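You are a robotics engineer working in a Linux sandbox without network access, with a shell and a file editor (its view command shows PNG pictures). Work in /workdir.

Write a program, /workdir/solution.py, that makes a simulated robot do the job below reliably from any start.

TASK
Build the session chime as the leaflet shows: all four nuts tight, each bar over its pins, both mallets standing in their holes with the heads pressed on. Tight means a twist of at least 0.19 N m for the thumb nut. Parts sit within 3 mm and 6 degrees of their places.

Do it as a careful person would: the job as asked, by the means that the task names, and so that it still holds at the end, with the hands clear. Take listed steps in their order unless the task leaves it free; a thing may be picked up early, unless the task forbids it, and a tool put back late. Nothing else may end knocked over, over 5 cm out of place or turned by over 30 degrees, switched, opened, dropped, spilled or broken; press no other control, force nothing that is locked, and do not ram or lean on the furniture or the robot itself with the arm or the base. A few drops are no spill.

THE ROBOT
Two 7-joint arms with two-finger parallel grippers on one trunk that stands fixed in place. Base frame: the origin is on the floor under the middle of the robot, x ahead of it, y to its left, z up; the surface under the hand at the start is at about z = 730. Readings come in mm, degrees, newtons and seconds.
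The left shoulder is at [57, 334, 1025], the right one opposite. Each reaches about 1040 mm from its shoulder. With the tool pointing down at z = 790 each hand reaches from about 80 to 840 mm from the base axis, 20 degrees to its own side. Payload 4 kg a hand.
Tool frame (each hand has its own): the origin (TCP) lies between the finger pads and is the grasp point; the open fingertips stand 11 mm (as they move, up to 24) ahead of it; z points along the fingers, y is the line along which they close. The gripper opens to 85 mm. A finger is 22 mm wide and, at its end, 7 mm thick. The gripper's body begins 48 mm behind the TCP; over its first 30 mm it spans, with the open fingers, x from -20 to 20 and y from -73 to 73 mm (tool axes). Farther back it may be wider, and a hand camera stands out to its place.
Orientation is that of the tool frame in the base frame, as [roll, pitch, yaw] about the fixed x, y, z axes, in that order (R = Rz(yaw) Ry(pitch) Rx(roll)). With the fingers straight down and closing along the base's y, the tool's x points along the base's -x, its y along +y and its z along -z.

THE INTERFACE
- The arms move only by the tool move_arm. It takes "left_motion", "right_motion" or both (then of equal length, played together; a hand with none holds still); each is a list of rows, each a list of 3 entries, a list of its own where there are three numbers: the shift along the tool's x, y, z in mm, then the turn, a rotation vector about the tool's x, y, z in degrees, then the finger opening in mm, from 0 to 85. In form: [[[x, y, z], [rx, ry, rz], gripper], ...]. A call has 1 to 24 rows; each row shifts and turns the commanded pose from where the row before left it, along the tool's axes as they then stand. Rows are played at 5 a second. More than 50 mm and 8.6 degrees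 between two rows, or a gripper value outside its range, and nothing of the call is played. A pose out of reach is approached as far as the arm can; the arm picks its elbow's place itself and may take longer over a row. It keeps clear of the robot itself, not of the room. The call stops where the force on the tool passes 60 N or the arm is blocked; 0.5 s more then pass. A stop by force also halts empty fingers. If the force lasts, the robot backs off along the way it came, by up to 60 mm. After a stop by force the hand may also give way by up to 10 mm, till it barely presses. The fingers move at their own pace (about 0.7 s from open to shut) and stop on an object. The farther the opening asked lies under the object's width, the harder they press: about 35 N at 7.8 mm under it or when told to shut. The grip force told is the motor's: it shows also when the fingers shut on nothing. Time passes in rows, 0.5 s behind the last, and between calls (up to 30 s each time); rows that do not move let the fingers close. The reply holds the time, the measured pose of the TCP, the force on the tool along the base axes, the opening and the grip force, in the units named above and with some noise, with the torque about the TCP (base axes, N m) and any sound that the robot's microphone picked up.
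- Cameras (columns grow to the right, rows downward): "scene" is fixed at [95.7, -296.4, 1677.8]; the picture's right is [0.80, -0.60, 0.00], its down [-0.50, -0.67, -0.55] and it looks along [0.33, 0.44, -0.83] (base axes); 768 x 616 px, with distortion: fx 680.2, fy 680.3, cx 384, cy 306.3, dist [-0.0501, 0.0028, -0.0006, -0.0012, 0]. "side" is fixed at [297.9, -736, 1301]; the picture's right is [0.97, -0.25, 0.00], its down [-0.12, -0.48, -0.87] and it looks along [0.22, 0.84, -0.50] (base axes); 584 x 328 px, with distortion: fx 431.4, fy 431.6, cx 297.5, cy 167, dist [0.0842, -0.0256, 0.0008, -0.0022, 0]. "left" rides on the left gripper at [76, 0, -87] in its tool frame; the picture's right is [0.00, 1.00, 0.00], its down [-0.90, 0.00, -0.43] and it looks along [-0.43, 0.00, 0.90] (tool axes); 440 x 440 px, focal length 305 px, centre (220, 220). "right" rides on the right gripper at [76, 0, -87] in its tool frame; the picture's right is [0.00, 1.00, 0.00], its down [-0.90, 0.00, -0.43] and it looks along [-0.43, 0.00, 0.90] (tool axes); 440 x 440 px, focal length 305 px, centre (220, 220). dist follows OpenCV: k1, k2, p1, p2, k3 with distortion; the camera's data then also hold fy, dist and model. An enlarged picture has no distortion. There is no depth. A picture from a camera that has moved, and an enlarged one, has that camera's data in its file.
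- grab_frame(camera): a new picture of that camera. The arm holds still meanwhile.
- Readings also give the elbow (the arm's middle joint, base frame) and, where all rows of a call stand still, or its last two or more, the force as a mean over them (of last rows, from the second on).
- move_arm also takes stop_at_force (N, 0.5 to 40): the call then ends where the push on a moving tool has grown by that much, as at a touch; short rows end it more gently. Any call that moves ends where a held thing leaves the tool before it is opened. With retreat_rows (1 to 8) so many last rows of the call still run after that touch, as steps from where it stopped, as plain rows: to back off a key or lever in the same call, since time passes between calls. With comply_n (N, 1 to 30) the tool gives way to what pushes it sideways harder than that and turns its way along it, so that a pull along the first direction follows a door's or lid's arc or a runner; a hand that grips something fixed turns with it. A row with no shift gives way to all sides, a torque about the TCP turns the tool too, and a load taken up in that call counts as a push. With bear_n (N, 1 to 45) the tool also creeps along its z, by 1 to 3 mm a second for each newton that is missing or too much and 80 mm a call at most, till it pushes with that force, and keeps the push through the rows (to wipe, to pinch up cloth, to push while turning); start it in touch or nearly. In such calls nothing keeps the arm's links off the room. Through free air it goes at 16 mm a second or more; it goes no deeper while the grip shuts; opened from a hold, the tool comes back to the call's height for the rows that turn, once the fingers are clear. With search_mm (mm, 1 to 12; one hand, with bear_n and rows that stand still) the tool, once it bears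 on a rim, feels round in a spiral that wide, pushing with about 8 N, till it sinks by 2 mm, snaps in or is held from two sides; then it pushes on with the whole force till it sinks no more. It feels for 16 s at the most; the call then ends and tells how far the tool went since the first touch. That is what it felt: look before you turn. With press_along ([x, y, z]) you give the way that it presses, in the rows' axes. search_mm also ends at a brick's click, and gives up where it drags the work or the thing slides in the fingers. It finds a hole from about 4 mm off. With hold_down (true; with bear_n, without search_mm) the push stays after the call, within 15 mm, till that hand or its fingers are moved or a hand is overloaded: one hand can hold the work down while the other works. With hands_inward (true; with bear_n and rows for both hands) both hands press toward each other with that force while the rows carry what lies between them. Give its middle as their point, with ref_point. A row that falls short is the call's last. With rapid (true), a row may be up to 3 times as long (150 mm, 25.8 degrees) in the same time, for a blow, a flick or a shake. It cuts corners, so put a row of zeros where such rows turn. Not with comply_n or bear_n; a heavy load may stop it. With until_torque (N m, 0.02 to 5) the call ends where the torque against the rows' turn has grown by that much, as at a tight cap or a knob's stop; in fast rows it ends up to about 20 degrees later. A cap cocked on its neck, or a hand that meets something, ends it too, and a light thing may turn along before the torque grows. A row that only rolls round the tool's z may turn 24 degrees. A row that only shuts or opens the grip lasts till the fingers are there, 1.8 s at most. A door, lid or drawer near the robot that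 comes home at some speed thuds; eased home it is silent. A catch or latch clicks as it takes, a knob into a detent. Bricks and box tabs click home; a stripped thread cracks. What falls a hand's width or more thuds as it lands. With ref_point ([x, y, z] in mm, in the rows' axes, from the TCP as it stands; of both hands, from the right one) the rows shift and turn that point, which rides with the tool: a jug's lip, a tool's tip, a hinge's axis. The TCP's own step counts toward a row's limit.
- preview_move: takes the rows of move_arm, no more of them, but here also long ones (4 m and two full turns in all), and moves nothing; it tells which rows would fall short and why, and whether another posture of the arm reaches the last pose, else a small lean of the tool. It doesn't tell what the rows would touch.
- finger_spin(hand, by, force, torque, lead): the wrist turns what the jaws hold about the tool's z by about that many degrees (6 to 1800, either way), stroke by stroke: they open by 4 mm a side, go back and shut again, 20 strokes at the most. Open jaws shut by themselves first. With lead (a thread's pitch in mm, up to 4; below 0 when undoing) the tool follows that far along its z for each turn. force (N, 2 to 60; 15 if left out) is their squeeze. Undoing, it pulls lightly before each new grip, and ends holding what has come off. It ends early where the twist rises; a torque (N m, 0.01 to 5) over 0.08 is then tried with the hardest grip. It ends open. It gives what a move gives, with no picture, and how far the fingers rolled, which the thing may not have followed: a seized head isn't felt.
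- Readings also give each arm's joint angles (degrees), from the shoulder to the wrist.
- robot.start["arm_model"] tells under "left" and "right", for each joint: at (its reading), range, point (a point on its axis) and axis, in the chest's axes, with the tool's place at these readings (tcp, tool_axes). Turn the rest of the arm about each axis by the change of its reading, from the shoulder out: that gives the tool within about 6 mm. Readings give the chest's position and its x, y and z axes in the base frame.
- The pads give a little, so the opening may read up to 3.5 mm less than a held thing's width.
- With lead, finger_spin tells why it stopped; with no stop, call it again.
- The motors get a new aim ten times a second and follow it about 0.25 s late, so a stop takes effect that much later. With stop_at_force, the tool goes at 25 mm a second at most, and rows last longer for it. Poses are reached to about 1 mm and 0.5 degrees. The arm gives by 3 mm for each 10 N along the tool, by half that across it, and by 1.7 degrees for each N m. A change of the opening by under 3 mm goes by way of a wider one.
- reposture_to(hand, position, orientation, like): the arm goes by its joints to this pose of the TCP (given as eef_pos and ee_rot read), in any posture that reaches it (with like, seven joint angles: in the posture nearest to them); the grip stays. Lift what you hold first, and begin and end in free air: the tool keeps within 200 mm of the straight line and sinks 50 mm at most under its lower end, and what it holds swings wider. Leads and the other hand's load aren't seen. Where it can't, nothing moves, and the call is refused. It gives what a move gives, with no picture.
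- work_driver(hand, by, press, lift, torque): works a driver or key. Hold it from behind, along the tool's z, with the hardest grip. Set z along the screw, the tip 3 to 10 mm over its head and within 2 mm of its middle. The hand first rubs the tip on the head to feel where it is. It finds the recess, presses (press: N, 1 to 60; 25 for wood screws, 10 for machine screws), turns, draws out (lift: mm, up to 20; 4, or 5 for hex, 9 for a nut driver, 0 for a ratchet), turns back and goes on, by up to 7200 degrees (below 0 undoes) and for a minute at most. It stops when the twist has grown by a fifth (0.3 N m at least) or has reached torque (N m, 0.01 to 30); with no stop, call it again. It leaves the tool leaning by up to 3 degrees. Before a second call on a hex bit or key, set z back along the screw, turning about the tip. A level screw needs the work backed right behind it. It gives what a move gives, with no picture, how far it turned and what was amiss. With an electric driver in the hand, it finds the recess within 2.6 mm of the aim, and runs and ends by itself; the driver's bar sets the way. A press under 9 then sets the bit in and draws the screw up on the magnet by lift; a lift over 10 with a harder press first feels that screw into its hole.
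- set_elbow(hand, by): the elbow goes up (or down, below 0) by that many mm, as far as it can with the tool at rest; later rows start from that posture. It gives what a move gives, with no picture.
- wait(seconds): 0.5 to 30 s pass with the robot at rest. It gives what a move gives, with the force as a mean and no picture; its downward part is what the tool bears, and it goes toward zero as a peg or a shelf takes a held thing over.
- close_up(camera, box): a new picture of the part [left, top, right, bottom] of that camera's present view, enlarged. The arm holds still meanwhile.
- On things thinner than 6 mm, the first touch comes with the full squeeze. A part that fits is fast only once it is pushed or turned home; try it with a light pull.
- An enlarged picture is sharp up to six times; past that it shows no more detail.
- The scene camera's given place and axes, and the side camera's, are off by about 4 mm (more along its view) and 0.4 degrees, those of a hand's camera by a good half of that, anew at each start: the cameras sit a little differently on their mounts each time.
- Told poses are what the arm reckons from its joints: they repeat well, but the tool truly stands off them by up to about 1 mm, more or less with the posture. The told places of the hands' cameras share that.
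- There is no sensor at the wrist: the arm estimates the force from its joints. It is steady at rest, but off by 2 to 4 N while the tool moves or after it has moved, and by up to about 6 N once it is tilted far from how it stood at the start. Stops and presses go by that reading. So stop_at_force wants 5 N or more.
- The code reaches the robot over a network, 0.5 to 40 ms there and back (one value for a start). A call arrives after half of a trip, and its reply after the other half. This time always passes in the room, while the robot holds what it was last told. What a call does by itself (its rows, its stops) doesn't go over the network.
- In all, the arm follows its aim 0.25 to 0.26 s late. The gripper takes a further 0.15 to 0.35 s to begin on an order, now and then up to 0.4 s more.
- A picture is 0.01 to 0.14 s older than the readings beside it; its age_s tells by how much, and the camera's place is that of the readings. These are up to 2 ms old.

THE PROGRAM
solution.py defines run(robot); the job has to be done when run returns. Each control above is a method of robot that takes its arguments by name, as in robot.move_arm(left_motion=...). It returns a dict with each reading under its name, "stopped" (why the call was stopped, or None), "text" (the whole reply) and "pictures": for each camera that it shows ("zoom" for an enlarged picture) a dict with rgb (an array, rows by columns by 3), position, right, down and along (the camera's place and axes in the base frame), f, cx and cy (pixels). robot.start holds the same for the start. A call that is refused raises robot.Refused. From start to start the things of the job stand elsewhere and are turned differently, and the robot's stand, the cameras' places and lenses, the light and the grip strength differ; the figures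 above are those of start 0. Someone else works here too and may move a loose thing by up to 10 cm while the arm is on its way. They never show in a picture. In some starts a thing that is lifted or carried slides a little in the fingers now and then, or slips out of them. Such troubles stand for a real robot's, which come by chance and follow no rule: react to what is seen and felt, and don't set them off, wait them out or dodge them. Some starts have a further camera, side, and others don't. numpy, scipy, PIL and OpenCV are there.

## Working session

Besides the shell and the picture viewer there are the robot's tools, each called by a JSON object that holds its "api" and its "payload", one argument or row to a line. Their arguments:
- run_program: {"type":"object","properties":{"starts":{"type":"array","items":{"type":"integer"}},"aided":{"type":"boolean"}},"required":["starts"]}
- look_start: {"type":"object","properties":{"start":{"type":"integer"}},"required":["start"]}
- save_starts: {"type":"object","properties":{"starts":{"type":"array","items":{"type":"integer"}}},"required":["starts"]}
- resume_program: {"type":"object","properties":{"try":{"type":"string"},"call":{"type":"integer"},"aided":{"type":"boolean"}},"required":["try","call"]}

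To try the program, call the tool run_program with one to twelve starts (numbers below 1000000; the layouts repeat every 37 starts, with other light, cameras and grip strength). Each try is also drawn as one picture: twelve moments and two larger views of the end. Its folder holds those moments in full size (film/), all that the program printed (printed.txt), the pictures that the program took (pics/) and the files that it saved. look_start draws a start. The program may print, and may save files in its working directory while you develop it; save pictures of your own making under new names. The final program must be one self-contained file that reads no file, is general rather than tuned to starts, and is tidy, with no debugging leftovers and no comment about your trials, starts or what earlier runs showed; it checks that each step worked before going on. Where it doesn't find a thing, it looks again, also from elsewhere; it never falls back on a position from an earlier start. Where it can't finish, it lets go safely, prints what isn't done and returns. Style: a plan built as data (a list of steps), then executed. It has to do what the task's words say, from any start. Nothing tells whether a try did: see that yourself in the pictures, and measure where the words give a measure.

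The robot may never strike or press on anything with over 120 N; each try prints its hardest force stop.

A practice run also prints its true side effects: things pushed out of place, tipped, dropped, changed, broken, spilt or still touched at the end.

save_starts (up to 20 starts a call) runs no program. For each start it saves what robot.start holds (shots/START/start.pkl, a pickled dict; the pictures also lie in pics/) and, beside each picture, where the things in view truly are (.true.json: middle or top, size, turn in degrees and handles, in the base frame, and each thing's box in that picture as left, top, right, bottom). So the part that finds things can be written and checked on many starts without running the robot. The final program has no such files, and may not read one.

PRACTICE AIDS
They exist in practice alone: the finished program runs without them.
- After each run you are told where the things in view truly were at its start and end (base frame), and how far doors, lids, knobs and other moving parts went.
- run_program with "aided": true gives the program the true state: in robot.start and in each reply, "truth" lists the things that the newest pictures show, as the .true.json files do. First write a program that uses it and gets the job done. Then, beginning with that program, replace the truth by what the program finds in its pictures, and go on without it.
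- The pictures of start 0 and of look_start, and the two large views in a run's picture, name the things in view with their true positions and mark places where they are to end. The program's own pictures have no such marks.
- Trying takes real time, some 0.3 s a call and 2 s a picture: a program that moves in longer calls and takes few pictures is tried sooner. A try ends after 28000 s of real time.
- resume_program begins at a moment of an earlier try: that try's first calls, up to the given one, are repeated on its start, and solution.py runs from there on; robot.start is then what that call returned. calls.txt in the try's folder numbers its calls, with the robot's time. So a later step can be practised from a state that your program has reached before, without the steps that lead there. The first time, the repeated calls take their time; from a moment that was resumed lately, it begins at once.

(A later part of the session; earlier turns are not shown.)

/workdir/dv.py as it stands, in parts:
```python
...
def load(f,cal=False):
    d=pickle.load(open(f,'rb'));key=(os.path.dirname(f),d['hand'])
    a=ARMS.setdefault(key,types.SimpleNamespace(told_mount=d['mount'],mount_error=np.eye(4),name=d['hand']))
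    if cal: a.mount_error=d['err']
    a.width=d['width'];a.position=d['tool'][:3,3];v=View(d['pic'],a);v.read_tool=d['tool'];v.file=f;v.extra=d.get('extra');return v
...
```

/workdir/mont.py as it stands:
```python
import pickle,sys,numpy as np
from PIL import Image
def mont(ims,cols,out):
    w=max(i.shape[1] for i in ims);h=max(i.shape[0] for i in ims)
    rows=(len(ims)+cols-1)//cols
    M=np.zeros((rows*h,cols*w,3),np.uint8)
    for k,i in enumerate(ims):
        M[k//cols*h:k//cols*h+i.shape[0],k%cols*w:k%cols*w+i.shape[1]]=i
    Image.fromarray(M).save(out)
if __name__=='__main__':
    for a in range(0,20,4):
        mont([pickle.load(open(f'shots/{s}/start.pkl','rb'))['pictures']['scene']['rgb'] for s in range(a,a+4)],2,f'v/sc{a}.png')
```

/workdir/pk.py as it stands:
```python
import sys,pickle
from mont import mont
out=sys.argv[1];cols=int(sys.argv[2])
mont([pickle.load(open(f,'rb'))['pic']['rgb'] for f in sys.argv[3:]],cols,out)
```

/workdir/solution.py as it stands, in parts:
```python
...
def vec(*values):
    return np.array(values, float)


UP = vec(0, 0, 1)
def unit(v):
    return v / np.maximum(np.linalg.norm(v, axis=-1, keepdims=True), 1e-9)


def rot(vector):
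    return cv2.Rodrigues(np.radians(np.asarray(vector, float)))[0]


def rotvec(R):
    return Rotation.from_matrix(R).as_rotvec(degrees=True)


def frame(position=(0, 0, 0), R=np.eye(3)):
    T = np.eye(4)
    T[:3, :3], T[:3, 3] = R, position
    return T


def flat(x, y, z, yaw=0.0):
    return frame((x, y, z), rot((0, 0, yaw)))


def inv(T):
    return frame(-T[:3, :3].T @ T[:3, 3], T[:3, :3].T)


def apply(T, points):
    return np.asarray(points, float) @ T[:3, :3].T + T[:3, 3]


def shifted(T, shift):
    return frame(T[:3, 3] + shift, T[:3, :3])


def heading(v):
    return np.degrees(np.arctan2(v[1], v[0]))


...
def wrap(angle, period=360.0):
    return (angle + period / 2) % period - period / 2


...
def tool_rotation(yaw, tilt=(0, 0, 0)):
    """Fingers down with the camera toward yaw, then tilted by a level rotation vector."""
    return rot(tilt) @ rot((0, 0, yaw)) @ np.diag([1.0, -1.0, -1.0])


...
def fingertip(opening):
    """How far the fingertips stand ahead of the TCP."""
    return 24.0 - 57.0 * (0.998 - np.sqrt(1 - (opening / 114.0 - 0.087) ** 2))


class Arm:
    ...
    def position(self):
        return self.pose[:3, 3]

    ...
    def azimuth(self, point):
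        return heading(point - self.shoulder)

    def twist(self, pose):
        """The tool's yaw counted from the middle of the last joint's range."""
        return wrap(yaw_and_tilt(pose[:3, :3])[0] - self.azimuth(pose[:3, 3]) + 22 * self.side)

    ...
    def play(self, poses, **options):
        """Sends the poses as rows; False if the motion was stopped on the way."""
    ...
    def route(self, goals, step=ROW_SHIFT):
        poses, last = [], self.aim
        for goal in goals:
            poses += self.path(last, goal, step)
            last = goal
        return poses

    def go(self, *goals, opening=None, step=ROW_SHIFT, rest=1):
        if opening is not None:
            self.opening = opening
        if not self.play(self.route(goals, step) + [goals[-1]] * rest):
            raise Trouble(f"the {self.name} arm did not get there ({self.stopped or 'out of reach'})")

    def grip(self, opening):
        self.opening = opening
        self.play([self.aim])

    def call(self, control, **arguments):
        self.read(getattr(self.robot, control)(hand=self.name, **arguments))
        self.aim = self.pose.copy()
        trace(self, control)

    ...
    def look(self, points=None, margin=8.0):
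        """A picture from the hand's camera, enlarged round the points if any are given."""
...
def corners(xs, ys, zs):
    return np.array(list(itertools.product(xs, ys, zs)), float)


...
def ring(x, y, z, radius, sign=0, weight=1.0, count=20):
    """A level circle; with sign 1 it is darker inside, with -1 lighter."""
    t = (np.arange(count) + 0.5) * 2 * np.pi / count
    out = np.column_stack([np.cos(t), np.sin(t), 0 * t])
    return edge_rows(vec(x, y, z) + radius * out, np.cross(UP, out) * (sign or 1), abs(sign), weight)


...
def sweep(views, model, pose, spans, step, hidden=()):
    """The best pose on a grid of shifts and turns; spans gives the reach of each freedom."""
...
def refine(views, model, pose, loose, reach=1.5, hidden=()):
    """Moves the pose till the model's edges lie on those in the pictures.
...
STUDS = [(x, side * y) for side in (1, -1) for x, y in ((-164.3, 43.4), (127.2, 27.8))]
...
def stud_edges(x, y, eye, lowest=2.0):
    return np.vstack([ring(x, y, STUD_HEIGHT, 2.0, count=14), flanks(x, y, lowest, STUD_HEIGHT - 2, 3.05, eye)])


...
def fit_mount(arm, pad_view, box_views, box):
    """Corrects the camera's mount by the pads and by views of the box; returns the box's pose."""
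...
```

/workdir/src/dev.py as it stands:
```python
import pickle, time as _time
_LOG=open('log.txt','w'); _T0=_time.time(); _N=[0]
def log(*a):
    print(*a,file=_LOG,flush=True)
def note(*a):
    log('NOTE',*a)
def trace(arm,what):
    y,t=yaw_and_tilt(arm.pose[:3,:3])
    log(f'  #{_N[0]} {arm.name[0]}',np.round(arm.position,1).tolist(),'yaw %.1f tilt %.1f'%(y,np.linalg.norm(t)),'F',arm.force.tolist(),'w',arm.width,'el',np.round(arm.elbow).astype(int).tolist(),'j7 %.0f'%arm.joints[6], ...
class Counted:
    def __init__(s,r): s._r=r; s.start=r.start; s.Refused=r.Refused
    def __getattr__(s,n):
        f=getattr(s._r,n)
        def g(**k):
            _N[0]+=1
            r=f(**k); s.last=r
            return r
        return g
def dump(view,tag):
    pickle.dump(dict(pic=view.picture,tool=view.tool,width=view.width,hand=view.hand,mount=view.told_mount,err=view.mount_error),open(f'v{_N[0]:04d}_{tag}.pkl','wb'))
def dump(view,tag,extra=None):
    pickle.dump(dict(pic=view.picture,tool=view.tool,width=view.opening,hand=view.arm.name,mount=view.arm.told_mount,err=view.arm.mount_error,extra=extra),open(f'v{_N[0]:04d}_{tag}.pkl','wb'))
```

View /workdir/v/a.png

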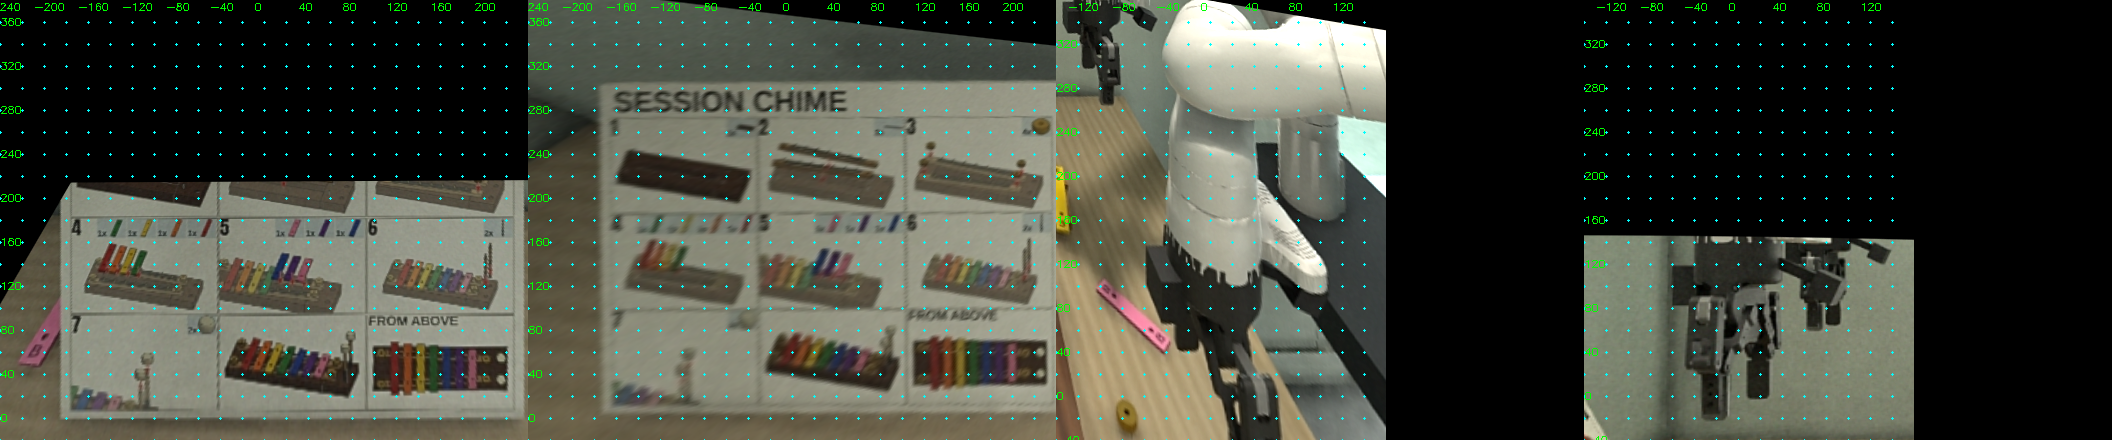

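View /workdir/start0/pics/000_scene.png

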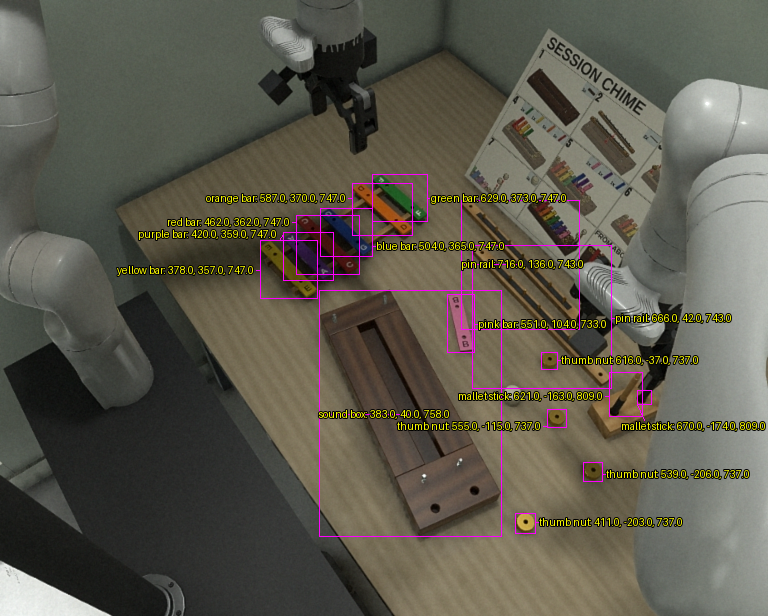

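```bash
cd /workdir && cat tr.py && cat > t10.py <<'E'
import json,glob,numpy as np
for s in range(20):
    T={}
    for f in glob.glob(f'shots/{s}/pics/*.true.json'):
        d=json.load(open(f)); d=d if isinstance(d,list) else d.get('things',d)
        for t in d: T[(t['name'],tuple(np.round(t['centre'][:2])))]=t
    out=[]
    for (n,_),t in T.items():
        c=np.array(t['centre']);
        if n in('pink bar','pin rail','thumb nut','green bar','orange bar','mallet stick') or 'head' in n:
            ds=[(np.hypot(c[0]-57,c[1]-y),y) for y in(334,-334)];d,y=min(ds)
            if d>705:
                az=np.degrees(np.arctan2(c[1]-y,c[0]-57));ax=t['yaw']+(90 if 'bar' in n else 0)
                out.append(f"{n.split()[0]}({c[0]:.0f},{c[1]:.0f},{c[2]:.0f}) d{d:.0f}"+(f" rel{(ax-az+90)%180-90:.0f}" if 'bar' in n or 'rail' in n else ''))
    print(s,'; '.join(out))
E
python3 t10.py
```

```text
import json,glob,sys
def truth(s):
    out={}
    for f in glob.glob(f'shots/{s}/pics/*.true.json'):
        for t in json.load(open(f))['things']:
            out[(t['name'],tuple(t['centre']))]=t
    return list(out.values())
if __name__=='__main__':
  for s in range(20):
    T=truth(s)
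    print(s,'; '.join(f"{t['name'].replace(' bar','').replace('thumb ','').replace('mallet ','')} {t['centre'][0]:.0f},{t['centre'][1]:.0f},{t['foot_top_z'][0]:.0f}@{t['yaw']:.0f}" for t in sorted(T,key=lambda t:t['name']) if t['name'] not in('red bar','blue bar','purple bar','orange bar')))
0 
1 pin(730,101,743) d712 rel-69; thumb(781,-271,737) d727
2 pin(769,7,743) d784 rel-65; pin(818,53,743) d811 rel-67; green(781,372,747) d725 rel-83
3 pin(765,165,743) d728 rel-76; pin(826,109,743) d801 rel-80; orange(781,430,747) d730 rel87; green(823,433,747) d772 rel88; pink(1001,412,733) d947 rel63; thumb(839,-109,737) d814; thumb(773,-188,737) d731
4 pin(714,-53,743) d715 rel72; pin(770,-29,743) d775 rel68; orange(821,265,747) d767 rel-79; green(863,269,747) d809 rel-79
5 pin(715,10,743) d733 rel-60; pink(827,329,733) d770 rel-53
6 pin(738,102,743) d719 rel-71
7 pin(721,-62,743) d718 rel68; pink(869,180,733) d826 rel5
8 pin(734,47,743) d735 rel-65; pink(841,376,733) d785 rel59
9 pin(717,24,743) d729 rel-62; pink(910,291,733) d854 rel-58; thumb(800,-249,737) d748
10 pin(709,-6,743) d730 rel60; pin(783,41,743) d783 rel-65; pink(809,288,733) d753 rel63; thumb(793,-213,737) d746
11 pin(718,37,743) d725 rel-64; orange(772,319,747) d715 rel78; green(813,310,747) d756 rel79
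12 pin(712,-54,743) d712 rel66; thumb(821,-285,737) d766
13 pin(716,5,743) d737 rel-74; thumb(816,-285,737) d761
14 pin(762,-53,743) d759 rel61; orange(769,288,747) d713 rel-74; green(810,297,747) d754 rel-75; thumb(869,-323,737) d812
15 pin(719,58,743) d717 rel-67; pin(761,14,743) d773 rel-64; thumb(763,-391,737) d708
16 pin(716,65,743) d712 rel-59
17 pin(762,5,743) d778 rel-69; pink(946,246,733) d893 rel57
18 orange(769,274,747) d715 rel-86; green(811,273,747) d756 rel-86
19 pin(711,60,743) d709 rel-64
```

```bash
cd /workdir
cat > src/x_try.py <<'E'
def aimed(arm,P,yaw,tilt,dist,below=-10):
    R=tool_rotation(yaw,tilt);C=frame((0,0,0),R)@arm.told_mount
    d=C[:3,:3]@unit(vec(0,np.tan(np.radians(below)),1))
    return frame(np.array(P)-d*dist-C[:3,3],R)
def show(T): return np.round(T[:3,3],2).tolist(),np.round(rotvec(T[:3,:3]),2).tolist()
def settle(arm,goal,lever=0):
    arm.go(goal,rest=2)
    for k in range(5):
        off=goal[:3,3]-arm.position;turn=rotvec(goal[:3,:3]@arm.pose[:3,:3].T)
        e=np.linalg.norm(off[:2])+np.radians(abs(turn[2]))*lever
        log('settle',off.round(2),turn.round(2))
        if e<0.5: break
        new=frame(arm.aim[:3,3]+0.6*off,rot(0.6*turn)@arm.aim[:3,:3])
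        arm.play([shifted(new,(0,0,3)),new,new,new])
def best_yaw(arm,P,axis,period=180):
    return min((axis+k*period for k in range(2)),key=lambda y:abs(arm.twist(frame(P,tool_rotation(y)))))
def pick(arm,model,pose,ext,width,depth,opening,yaw,tag,spans=(6,6,0,0,0,4)):
    def G(pose):
        y=yaw if ext[0]<20 else yaw+wrap(heading(pose[:3,0])-yaw,180)
        return frame(pose[:3,3]+UP*(fingertip(width)-depth),tool_rotation(y))
    arm.go(frame((*arm.position[:2],max(arm.position[2],930)),arm.aim[:3,:3]),frame((*pose[:2,3],930),G(pose)[:3,:3]),shifted(G(pose),(0,0,70)),opening=opening,rest=2)
    pts=lambda p:apply(p,corners((-ext[0],ext[0]),(-ext[1],ext[1]),(0,-ext[2])))
    v=arm.look(pts(pose));dump(v,tag+'_pre')
    p=sweep([v],model,pose,spans,1.0);p,s=refine([v],model,p,(3,3,.3,0,0,2 if ext[0]>20 else 0))
    log(tag,'seen',show(p),s,'prior',show(pose))
    settle(arm,shifted(G(p),(0,0,depth+8)))
    arm.play(arm.route([shifted(arm.aim,(0,0,-depth-8))],10)+[shifted(arm.aim,(0,0,-depth-8))]*2)
    arm.grip(0)
    H=inv(arm.pose)@p
    arm.go(shifted(arm.aim,(0,0,45)),rest=2,step=20)
    return inhand(arm,model,H,pts,tag,ext),pts
def inhand(arm,model,H,pts,tag,ext):
    v=arm.look(pts(arm.pose@H));dump(v,tag+'_held')
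    p,s=refine([v],model,v.tool@H,(2,2,.7,1,1,2 if ext[0]>20 else 0))
    log(tag,'held',show(inv(H)@inv(v.tool)@p),s,'H',show(inv(v.tool)@p))
    return inv(v.tool)@p
def descend(arm,dz,n,force=8):
    a=arm.aim
    return arm.play([shifted(a,(0,0,-dz*(i+1)/n)) for i in range(n)],stop_at_force=force)
def run(robot):
    robot=Counted(robot)
    L,R=Arm(robot,'left'),Arm(robot,'right')
    T={}
    for t in robot.start['truth']: T.setdefault(t['name'],[]).append(t)
    pickle.dump(robot.start['truth'],open('truth.pkl','wb'))
    park=lambda a:frame((300,440*a.side,1090),tool_rotation(0))
    R.go(park(R))
    b=T['sound box'][0];B=flat(*b['centre'][:2],766,b['yaw']);BB={}
    for a in (L,R):
        V=[]
        for e,yaw in((-140,-90),(-140,90),(145,90),(145,-90)):
            P=apply(B,(e,0,0));az=a.azimuth(P)-22*a.side
            a.go(aimed(a,P,az+yaw,(0,0,0),270),rest=2,opening=40);V.append(a.look(apply(B,[(e+i,j,0) for i in(-45,45) for j in(-62,62)])));dump(V[-1],'box')
        f=a.look(apply(a.pose,corners((11,),(-28,28),(-15,21))),4);dump(f,'fing')
        BB[a.name]=fit_mount(a,f,V,sweep(V,box_edges,B,(5,5,0,0,0,2),1.5));log(a.name,show(BB[a.name]),show(a.mount_error))
        a.go(shifted(a.aim,(0,0,100)),park(a),opening=85)
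    def railpose(B,i):
        p,q=[apply(B,(*STUDS[2*i+k],12)) for k in(0,1)];return flat(*(p+q)/2,heading(q-p))
    a=L;B=BB['left']
    for i,t in enumerate(sorted(T['pin rail'],key=lambda t:t['centre'][0])):
        pose=flat(*t['centre'][:2],742,t['yaw']);yaw=best_yaw(a,pose[:3,3],t['yaw'])
        H,pts=pick(a,rail_edges,pose,(160,10,12),20,9.5,40,yaw,'rail')
        goal=railpose(B,i);goal=min((goal,goal@flat(0,0,0,180)),key=lambda g:abs(a.twist(g@inv(H))))
        G=goal@inv(H)
        a.go(frame((*a.position[:2],860),a.aim[:3,:3]),frame((*G[:2,3],860),G[:3,:3]),shifted(G,(0,0,26)),rest=2)
        H=inhand(a,rail_edges,H,pts,'rail',(160,));G=goal@inv(H)
        settle(a,shifted(G,(0,0,24)),146)
        descend(a,27,12);log('height left',a.position[2]-G[2,3]);dump(a.look(),'rail_in')
        a.grip(34);a.go(shifted(a.aim,(0,0,90)),rest=2);dump(a.look(),'rail_done')
    a.go(shifted(a.aim,(0,0,100)),park(a),opening=85)
    a=R;B=BB['right']
    for i,t in zip((1,3),sorted(T['thumb nut'],key=lambda t:t['centre'][0])):
        pose=flat(*t['centre'][:2],745,0);yaw=a.azimuth(pose[:3,3])
        H,pts=pick(a,nut_edges,pose,(13,13,15),25,9,45,yaw,'nut',(5,5,0,0,0,0))
        P=apply(B,(*STUDS[i],20+15));G=frame(P,tool_rotation(a.azimuth(P)));G=shifted(G,P-apply(G,H[:3,3]))
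        a.go(frame((*a.position[:2],860),a.aim[:3,:3]),frame((*G[:2,3],860),G[:3,:3]),shifted(G,(0,0,22)),rest=2)
        v=a.look([P+UP*22,P-UP*25],20);dump(v,'nut_hover')
        S,s=refine([v],lambda e:np.vstack([stud_edges(0,0,e,13),ring(0,0,12,3.4,1)]),frame(apply(B,(*STUDS[i],0))),(2,2,.1,0,0,0));log('stud',S[:3,3]-apply(B,(*STUDS[i],0)),s)
        settle(a,shifted(G,(0,0,3)))
        descend(a,10,8,6);log('height left',a.position[2]-G[2,3]);dump(a.look(P,30),'nut_in')
        if i==1:
            for k in range(4):
                a.call('finger_spin',by=720,lead=1.0,torque=0.25,force=20);log(a.text);dump(a.look(P,30),'nut_spin')
        else:
            for k in range(2):
                a.call('finger_spin',by=1800,lead=1.5,torque=0.3);log(a.text);dump(a.look(P,30),'nut_spin')
        a.grip(45);a.go(shifted(a.aim,(0,0,60)),rest=2);dump(a.look(P,30),'nut_done')
E
cat > mk <<'E'
#!/bin/bash
cd /workdir; cat src/[a-w]_*.py src/dev.py src/$1.py > solution.py && python3 -m py_compile solution.py
E
chmod +x mk; ./mk x_try
```

```text
(no output)
```

{"api": "run_program", "payload": {
  "starts": [0],
  "aided": true
}}

```text
start 0: the program crashed; ended at 315 s after 95 calls; force stops 0; side effects: none; picture: runs/010_start0/film.png
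truly, at the start (base frame, mm): sound box middle [383.0, 40.0, 758.0], turned -102.0 degrees; pin rail middle [666.0, 42.0, 743.0], turned -92.0 degrees; pin rail middle [716.0, 136.0, 743.0], turned -93.0 degrees; red bar middle [462.0, 362.0, 747.0], turned 4.0 degrees; orange bar middle [587.0, 370.0, 747.0], turned 4.0 degrees; yellow bar middle [378.0, 357.0, 747.0], turned 4.0 degrees; green bar middle [629.0, 373.0, 747.0], turned 4.0 degrees; blue bar middle [504.0, 365.0, 747.0], turned 4.0 degrees; purple bar middle [420.0, 359.0, 747.0], turned 4.0 degrees; pink bar middle [551.0, 104.0, 733.0], turned 151.0 degrees; mallet stick middle [621.0, -163.0, 809.0], turned 78.0 degrees; mallet stick middle [670.0, -174.0, 809.0], turned 78.0 degrees; thumb nut middle [539.0, -206.0, 737.0], turned 94.0 degrees; thumb nut middle [555.0, -115.0, 737.0], turned 7.0 degrees; thumb nut middle [411.0, -203.0, 737.0], turned -123.0 degrees; thumb nut middle [616.0, -37.0, 737.0], turned -112.0 degrees
truly, at the end (base frame, mm): sound box middle [383.0, 40.0, 758.0], turned -102.0 degrees; pin rail middle [421.0, 50.0, 779.0], turned -106.0 degrees; pin rail middle [352.0, 65.0, 779.0], turned -99.0 degrees; red bar middle [462.0, 362.0, 747.0], turned 4.0 degrees; orange bar middle [587.0, 370.0, 747.0], turned 4.0 degrees; yellow bar middle [378.0, 357.0, 747.0], turned 4.0 degrees; green bar middle [629.0, 373.0, 747.0], turned 4.0 degrees; blue bar middle [504.0, 365.0, 747.0], turned 4.0 degrees; purple bar middle [420.0, 359.0, 747.0], turned 4.0 degrees; pink bar middle [551.0, 104.0, 733.0], turned 151.0 degrees; mallet stick middle [621.0, -163.0, 809.0], turned 78.0 degrees; mallet stick middle [670.0, -174.0, 809.0], turned 78.0 degrees; thumb nut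 middle [539.0, -206.0, 737.0], turned 94.0 degrees; thumb nut middle [555.0, -115.0, 737.0], turned 7.0 degrees; thumb nut middle [383.0, -90.0, 785.0], turned -124.0 degrees; thumb nut middle [616.0, -37.0, 737.0], turned -112.0 degrees
Traceback (most recent call last):
  File "solution.py", line 705, in run
    H,pts=pick(a,nut_edges,pose,(13,13,15),25,9,45,yaw,'nut',(5,5,0,0,0,0))
          ~~~~^^^^^^^^^^^^^^^^^^^^^^^^^^^^^^^^^^^^^^^^^^^^^^^^^^^^^^^^^^^^^
  File "solution.py", line 652, in pick
    arm.go(frame((*arm.position[:2],max(arm.position[2],930)),arm.aim[:3,:3]),frame((*pose[:2,3],930),G(pose)[:3,:3]),shifted(G(pose),(0,0,70)),opening=opening,rest=2)
    ~~~~~~^^^^^^^^^^^^^^^^^^^^^^^^^^^^^^^^^^^^^^^^^^^^^^^^^^^^^^^^^^^^^^^^^^^^^^^^^^^^^^^^^^^^^^^^^^^^^^^^^^^^^^^^^^^^^^^^^^^^^^^^^^^^^^^^^^^^^^^^^^^^^^^^^^^^^^^^^^^^^
  File "solution.py", line 224, in go
    raise Trouble(f"the {self.name} arm did not get there ({self.stopped or 'out of reach'})")
<run_path>.Trouble: the right arm did not get there (out of reach)
```

```bash
cd /workdir && tail -n +16 runs/010_start0/log.txt | cut -c1-330
```

```text
  #23 r [350.8, -100.0, 937.8] yaw -29.5 tilt 0.2 F [-0.1, 0.3, -0.3] w 39.6 el [189, -303, 1425] j7 -79  
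right ([383.4, 39.6, 767.22], [0.01, 0.0, -102.5]) ([0.56, -1.92, -0.71], [-0.16, 0.08, -0.17])
  #26 r [298.9, -439.7, 1088.8] yaw -0.5 tilt 0.2 F [-0.6, 1.4, -0.3] w 85.3 el [11, -319, 1443] j7 23  
  #27 l [666.9, 42.2, 825.4] yaw -91.8 tilt 0.1 F [1.6, -0.8, 0.7] w 40.3 el [438, 251, 1191] j7 50  
rail seen ([666.39, 42.45, 741.5], [-0.0, -0.0, -91.64]) 0.8548672886069206 prior ([666.0, 42.0, 742.0], [-0.0, -0.0, -92.0])
  #29 l [667.0, 42.9, 772.7] yaw -91.8 tilt 0.1 F [1.7, -1.9, 0.2] w 40.3 el [448, 251, 1169] j7 49  
settle [-0.61 -0.45  0.69] [0.   0.1  0.16]
  #30 l [666.5, 42.4, 773.4] yaw -91.3 tilt 0.1 F [1.1, -2.2, 0.2] w 40.3 el [447, 251, 1169] j7 49  
settle [-0.11  0.05 -0.01] [-0.1   0.1  -0.34]
  #31 l [666.6, 42.4, 756.0] yaw -91.3 tilt 0.1 F [1.8, -2.2, 1.1] w 40.3 el [450, 250, 1161] j7 48  
  #32 l [666.7, 42.4, 756.2] yaw -91.3 tilt 0.1 F [2.0, -2.0, 1.1] w 20.2 el [450, 250, 1161] j7 48  
  #33 l [667.0, 42.7, 801.0] yaw -91.3 tilt 0.1 F [1.6, 0.1, -0.2] w 20.2 el [444, 253, 1180] j7 49  
rail held ([-0.9, 0.34, -1.15], [-0.05, 0.22, 0.09]) 0.9242353834383106 H ([-0.94, -0.01, 15.85], [179.85, 0.4, 0.35])
  #35 l [422.7, 50.0, 817.4] yaw -105.1 tilt 0.3 F [0.3, -1.0, 1.0] w 20.2 el [363, 296, 1315] j7 30  
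rail held ([-0.06, -0.03, -0.01], [-0.09, 0.08, 0.07]) 0.9238202479764214 H ([-1.0, 0.02, 15.86], [179.77, 0.29, 0.47])
  #37 l [423.0, 49.6, 815.5] yaw -105.1 tilt 0.3 F [0.1, -1.0, 1.0] w 20.2 el [364, 295, 1314] j7 30  
settle [-1.07  0.22  0.26] [-0.06 -0.22 -0.18]
  #38 l [422.7, 49.7, 815.8] yaw -105.1 tilt 0.3 F [0.1, -1.2, 0.6] w 20.2 el [363, 295, 1314] j7 30  
settle [-0.77  0.12 -0.04] [-0.06 -0.22 -0.18]
  #39 l [422.2, 49.8, 815.5] yaw -105.6 tilt 0.7 F [1.4, -0.1, 1.0] w 20.2 el [362, 296, 1316] j7 30  
settle [-0.27  0.02  0.26] [0.26 0.21 0.32]
  #40 l [422.1, 50.1, 816.1] yaw -105.1 tilt 0.7 F [0.9, -0.2, 0.9] w 20.2 el [361, 296, 1316] j7 30  
settle [-0.17 -0.28 -0.34] [ 0.26  0.21 -0.18]
  #41 l [422.2, 49.7, 815.4] yaw -105.1 tilt 0.2 F [0.6, 0.3, 0.9] w 20.2 el [362, 292, 1315] j7 30  
settle [-0.27  0.12  0.36] [-0.4   0.08 -0.18]
  #42 l [422.0, 49.5, 815.8] yaw -105.6 tilt 0.3 F [1.2, 0.2, 1.0] w 20.2 el [363, 295, 1315] j7 30  
  #43 l [421.4, 49.9, 792.5] yaw -105.5 tilt 0.1 F [2.6, 0.2, 1.9] w 20.2 el [371, 285, 1305] j7 28 {'stop_at_force': 8} stopped in row 12 (left hand): the force on the tool changed by as much as was asked; the commanded pose now lies on the row's line, as far along as the tool got
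height left 0.7419070164099821
  #45 l [421.4, 49.8, 792.4] yaw -105.5 tilt 0.1 F [2.1, -1.0, 1.2] w 33.8 el [371, 285, 1305] j7 28  
  #46 l [421.8, 50.0, 882.4] yaw -105.4 tilt 0.5 F [2.0, -0.7, 0.9] w 33.8 el [333, 312, 1345] j7 36  
  #48 l [716.3, 136.0, 826.2] yaw -92.8 tilt 0.4 F [1.0, -0.2, 0.5] w 40.0 el [451, 300, 1177] j7 62  
rail seen ([716.41, 136.32, 741.54], [-0.0, -0.0, -93.09]) 0.8698173773184801 prior ([716.0, 136.0, 742.0], [-0.0, -0.0, -93.0])
  #50 l [717.1, 136.3, 773.1] yaw -92.8 tilt 0.4 F [1.2, -0.5, 2.3] w 40.0 el [461, 305, 1152] j7 61  
settle [-0.69  0.02  0.33] [ 0.39 -0.22 -0.29]
  #51 l [716.4, 135.7, 773.7] yaw -93.3 tilt 0.1 F [1.5, -0.8, 1.3] w 40.0 el [460, 304, 1154] j7 61  
settle [ 0.01  0.62 -0.27] [0.01 0.1  0.21]
  #52 l [716.6, 136.0, 772.8] yaw -93.3 tilt 0.1 F [0.9, -0.4, 2.0] w 40.0 el [460, 304, 1153] j7 61  
settle [-0.19  0.32  0.63] [0.01 0.1  0.21]
  #53 l [716.0, 135.8, 755.6] yaw -93.3 tilt 0.1 F [0.3, -0.8, 2.1] w 40.0 el [462, 304, 1145] j7 61  
  #54 l [716.0, 135.7, 755.8] yaw -93.3 tilt 0.1 F [0.5, -1.3, 2.3] w 20.2 el [462, 304, 1145] j7 61  
  #55 l [716.8, 136.5, 800.5] yaw -93.3 tilt 0.1 F [0.9, -0.7, 0.1] w 20.2 el [455, 302, 1167] j7 62  
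rail held ([-0.38, -0.37, -1.09], [-0.07, 0.23, -0.02]) 0.9162471370334458 H ([-1.02, 0.02, 15.35], [179.83, -0.3, 0.37])
  #57 l [352.2, 65.6, 817.7] yaw -99.5 tilt 0.6 F [1.2, -1.3, 0.2] w 20.2 el [327, 291, 1348] j7 17  
rail held ([-0.02, 0.01, 0.01], [0.11, 0.04, -0.03]) 0.9345502506352127 H ([-1.04, 0.02, 15.33], [179.94, -0.25, 0.42])
  #59 l [352.2, 65.5, 815.6] yaw -99.5 tilt 0.6 F [2.1, -0.7, 0.1] w 20.2 el [328, 290, 1347] j7 17  
settle [ 0.31 -0.47 -0.37] [0.35 0.08 0.  ]
  #60 l [353.4, 64.8, 815.5] yaw -99.5 tilt 0.6 F [2.3, -0.5, 0.4] w 20.2 el [328, 290, 1347] j7 17  
settle [-0.89  0.23 -0.27] [0.35 0.08 0.  ]
  #61 l [352.6, 64.7, 815.5] yaw -99.5 tilt 0.5 F [1.8, -0.3, 1.1] w 20.2 el [330, 289, 1345] j7 18  
settle [-0.09  0.33 -0.27] [ 0.07 -0.38  0.01]
  #62 l [352.2, 65.3, 792.0] yaw -99.4 tilt 0.1 F [2.1, -0.9, 2.7] w 20.2 el [339, 275, 1335] j7 15 {'stop_at_force': 8} stopped in row 12 (left hand): the force on the tool changed by as much as was asked; the commanded pose now lies on the row's line, as far along as the tool got
height left 0.7685463886062962
  #64 l [352.2, 65.3, 792.0] yaw -99.4 tilt 0.1 F [2.2, -1.3, 2.6] w 33.8 el [339, 275, 1335] j7 15  
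  #65 l [351.7, 64.9, 882.0] yaw -99.4 tilt 0.1 F [1.2, -0.9, 0.7] w 33.8 el [293, 314, 1375] j7 24  
  #67 l [299.9, 440.8, 1088.1] yaw -0.2 tilt 0.3 F [1.9, -2.5, 1.7] w 85.3 el [29, 290, 1443] j7 31  
  #68 r [411.9, -204.0, 827.9] yaw 19.9 tilt 0.3 F [0.2, 0.8, 0.6] w 45.4 el [259, -299, 1394] j7 -10  
nut seen ([411.02, -202.93, 745.83], [-0.0, 0.0, -0.0]) 0.9492982098942708 prior ([411.0, -203.0, 745.0], [0.0, 0.0, 0.0])
  #70 r [412.2, -204.4, 775.3] yaw 19.9 tilt 0.4 F [-0.2, 1.1, -0.6] w 45.4 el [299, -281, 1368] j7 -12  
settle [-1.18  1.47  2.14] [ 0.35 -0.08  0.73]
  #71 r [411.9, -203.4, 777.2] yaw 20.4 tilt 0.2 F [0.3, 1.1, -1.3] w 45.4 el [297, -283, 1369] j7 -12  
settle [-0.88  0.47  0.24] [-0.07  0.19  0.23]
  #72 r [411.4, -203.2, 777.0] yaw 20.4 tilt 0.2 F [0.2, 1.8, -0.6] w 45.4 el [297, -283, 1369] j7 -12  
settle [-0.38  0.27  0.44] [-0.07  0.19  0.23]
  #73 r [410.6, -203.2, 759.7] yaw 20.9 tilt 0.2 F [0.6, 0.9, 0.4] w 45.4 el [311, -276, 1359] j7 -12  
  #74 r [410.7, -203.2, 759.8] yaw 20.9 tilt 0.2 F [0.5, 0.9, 0.4] w 24.8 el [311, -276, 1359] j7 -12  
  #75 r [411.3, -203.0, 804.9] yaw 20.9 tilt 0.2 F [-0.4, 0.5, -1.1] w 24.8 el [276, -293, 1384] j7 -10  
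nut held ([0.47, -0.0, 0.22], [-0.12, 0.02, -0.0]) 0.9588696351890471 H ([0.79, 0.03, 13.75], [176.87, 32.62, 0.37])
  #77 r [384.1, -92.1, 835.9] yaw 36.4 tilt 0.2 F [0.0, 0.5, -0.1] w 24.8 el [257, -248, 1387] j7 -13  
stud [ 0.65345541  0.5577475  -0.00216505] 0.5764869060828824
  #79 r [384.2, -92.5, 816.6] yaw 36.4 tilt 0.3 F [0.1, -0.2, 0.7] w 24.8 el [269, -239, 1379] j7 -14  
settle [-1.85  1.44  2.36] [0.3  0.1  0.72]
  #80 r [383.3, -92.0, 817.9] yaw 36.9 tilt 0.3 F [0.3, 1.2, -0.8] w 24.8 el [268, -239, 1379] j7 -14  
settle [-0.95  0.94  1.06] [0.3  0.1  0.22]
  #81 r [382.6, -90.7, 818.3] yaw 37.4 tilt 0.3 F [-0.3, -0.2, -0.4] w 24.8 el [269, -241, 1379] j7 -13  
settle [-0.25 -0.36  0.66] [-0.04 -0.28 -0.28]
  #82 r [383.0, -90.7, 813.7] yaw 37.4 tilt 0.3 F [-0.5, -0.1, 0.4] w 24.8 el [272, -239, 1377] j7 -13 {'stop_at_force': 6} stopped in row 8 (right hand): the force on the tool changed by as much as was asked; the commanded pose now lies on the row's line, as far along as the tool got
height left -2.25835120344982
  #84 r [382.9, -90.0, 811.9] yaw -143.1 tilt 0.7 F [-1.1, 0.2, 1.1] w 37.4 el [176, -102, 1359] j7 -143 finger_spin 
time_s: 180.0
left_eef_pos: [299.8, 440.2, 1088.1]
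left_ee_rot: [179.8, 0.1, 0.1]
left_ft_force: [1.1, -0.4, 1.0]
left_mean force: [1.14, -0.34, 1.14]
left_moment: [0.14, 0.13, -0.03]
left_grip_width: 85.3
left_grasp_force: 0.0
left_joint angles: [-59.4, -6.5, -29.5, 103.8, -3.4, 82.1, 30.4]
left_elbow: [29.0, 289.1, 1442.0]
right_eef_pos: [382.9, -90.0, 811.9]
right_ee_rot: [179.5, 0.5, -143.1]
right_ft_force: [-1.1, 0.2, 1.1]
right_mean force: [-1.18, 0.03, 1.1]
right_moment: [0.0, -0.42, 0.08]
right_grip_width: 37.4
right_grasp_force: 0.1
right_joint angles: [64.6, 36.9, 41.2, 114.9, -37.6, 41.6, -142.9]
right_elbow: [176.0, -101.9, 1359.0]
chest position: [-0.1, 0.2, 1024.8]
chest axes: [[1.0, 0.0, 0.0], [0.0, 1.0, 0.0], [0.0, 0.0, 1.0]]
fingers rolled: 720.0
strokes: 5
  #86 r [383.5, -89.8, 810.5] yaw -143.4 tilt 0.7 F [0.2, -0.4, -2.0] w 37.1 el [172, -96, 1356] j7 -143 finger_spin 
time_s: 239.0
left_eef_pos: [299.8, 440.2, 1088.1]
left_ee_rot: [179.8, 0.1, 0.1]
left_ft_force: [2.1, -2.2, 0.2]
left_mean force: [2.18, -2.26, 0.23]
left_moment: [0.4, 0.31, 0.05]
left_grip_width: 85.3
left_grasp_force: 0.0
left_joint angles: [-59.3, -6.5, -29.5, 103.8, -3.4, 82.1, 30.4]
left_elbow: [29.0, 289.1, 1442.0]
right_eef_pos: [383.5, -89.8, 810.5]
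right_ee_rot: [-179.9, 0.7, -143.4]
right_ft_force: [0.2, -0.4, -2.0]
right_mean force: [-0.06, -0.2, -1.9]
right_moment: [0.04, -0.19, 0.02]
right_grip_width: 37.1
right_grasp_force: 0.0
right_joint angles: [66.0, 37.5, 42.6, 115.1, -38.4, 41.5, -142.8]
right_elbow: [172.1, -96.0, 1356.0]
chest position: [-0.1, 0.2, 1024.8]
chest axes: [[1.0, 0.0, 0.0], [0.0, 1.0, 0.0], [0.0, 0.0, 1.0]]
fingers rolled: 720.0
strokes: 5
  #88 r [382.5, -89.7, 810.0] yaw -143.4 tilt 1.2 F [0.1, -0.2, 0.2] w 37.1 el [167, -91, 1354] j7 -143 finger_spin 
time_s: 297.4
left_eef_pos: [299.8, 440.2, 1088.1]
left_ee_rot: [179.8, 0.1, 0.1]
left_ft_force: [0.1, -1.2, 0.2]
left_mean force: [0.13, -1.16, 0.27]
left_moment: [0.27, 0.11, 0.04]
left_grip_width: 85.3
left_grasp_force: 0.0
left_joint angles: [-59.3, -6.5, -29.4, 103.8, -3.4, 82.1, 30.4]
left_elbow: [29.0, 289.1, 1442.0]
right_eef_pos: [382.5, -89.7, 810.0]
right_ee_rot: [-179.1, 0.8, -143.4]
right_ft_force: [0.1, -0.2, 0.2]
right_mean force: [0.08, -0.21, 0.27]
right_moment: [-0.02, -0.3, -0.01]
right_grip_width: 37.1
right_grasp_force: 0.1
right_joint angles: [67.4, 37.9, 43.9, 115.4, -38.8, 41.3, -142.9]
right_elbow: [166.9, -91.1, 1354.0]
chest position: [-0.1, 0.2, 1024.8]
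chest axes: [[1.0, 0.0, 0.0], [0.0, 1.0, 0.0], [0.0, 0.0, 1.0]]
fingers rolled: 720.0
strokes: 5
  #90 r [382.9, -89.5, 810.0] yaw -168.9 tilt 1.0 F [-0.5, 0.4, -0.7] w 37.1 el [156, -71, 1343] j7 -163 finger_spin the twist at the wrist rose to the torque asked for
time_s: 309.9
left_eef_pos: [299.8, 440.2, 1088.1]
left_ee_rot: [179.8, 0.1, 0.1]
left_ft_force: [0.2, -1.7, 0.5]
left_mean force: [0.26, -1.78, 0.52]
left_moment: [0.32, 0.07, 0.11]
left_grip_width: 85.3
left_grasp_force: 0.1
left_joint angles: [-59.3, -6.5, -29.4, 103.8, -3.4, 82.1, 30.4]
left_elbow: [29.0, 289.1, 1442.0]
right_eef_pos: [382.9, -89.5, 810.0]
right_ee_rot: [-179.7, 1.0, -168.9]
right_ft_force: [-0.5, 0.4, -0.7]
right_mean force: [-0.33, 0.55, -0.7]
right_moment: [-0.13, -0.32, 0.14]
right_grip_width: 37.1
right_grasp_force: 0.1
right_joint angles: [71.2, 40.3, 50.4, 115.4, -44.2, 44.5, -163.1]
right_elbow: [156.0, -70.8, 1343.0]
chest position: [-0.1, 0.2, 1024.8]
chest axes: [[1.0, 0.0, 0.0], [0.0, 1.0, 0.0], [0.0, 0.0, 1.0]]
fingers rolled: 11.0
strokes: 2
stopped: the twist at the wrist rose to the torque asked for
  #92 r [382.9, -89.5, 810.0] yaw -168.9 tilt 1.0 F [-0.2, 0.5, -0.6] w 45.4 el [156, -71, 1343] j7 -163  
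  #93 r [382.6, -90.3, 869.9] yaw -168.9 tilt 1.0 F [-0.3, -0.3, -0.4] w 45.4 el [119, -81, 1359] j7 -166  
  #95 r [424.2, -121.9, 929.6] yaw 144.3 tilt 0.8 F [-0.7, 0.1, -0.2] w 45.4 el [206, 59, 1095] j7 -175  
```

```bash
cd /workdir
python3 pk.py v/a.png 4 runs/010_start0/v*_{rail_held,rail_in,nut_pre,nut_held,nut_hover,nut_in,nut_done}.pkl; python3 - <<'E'
import pickle,numpy as np
d=pickle.load(open('/workdir/shots/0/start.pkl','rb'));S=d['pictures']['scene']
r=np.array(S['along'])+np.array(S['right'])*(512-S['cx'])/S['f']+np.array(S['down'])*(395-S['cy'])/S['f'];p=np.array(S['position']);print(p+r*(741-p[2])/r[2])
print(d['arm_model']['right']['range'])
E
ls runs/010_start0 | head -50; tail -3 runs/010_start0/calls.txt
```

```text
[525.72448011 -45.38621952 741.        ]
[[-175.0, 175.0], [-126.0, 126.0], [-175.0, 175.0], [2.0, 145.0], [-175.0, 175.0], [-117.0, 117.0], [-175.0, 175.0]]
calls.txt
film
film.png
log.txt
pics
printed.txt
solution.py
truth.pkl
v0003_box.pkl
v0006_box.pkl
v0008_box.pkl
v0011_box.pkl
v0012_fing.pkl
v0016_box.pkl
v0019_box.pkl
v0021_box.pkl
v0024_box.pkl
v0025_fing.pkl
v0028_rail_pre.pkl
v0034_rail_held.pkl
v0036_rail_held.pkl
v0044_rail_in.pkl
v0047_rail_done.pkl
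v0049_rail_pre.pkl
v0056_rail_held.pkl
v0058_rail_held.pkl
v0063_rail_in.pkl
v0066_rail_done.pkl
v0069_nut_pre.pkl
v0076_nut_held.pkl
v0078_nut_hover.pkl
v0083_nut_in.pkl
v0085_nut_spin.pkl
v0087_nut_spin.pkl
v0089_nut_spin.pkl
v0091_nut_spin.pkl
v0094_nut_done.pkl
93 312.3 s move_arm
94 312.4 s close_up
95 314.9 s move_arm
```

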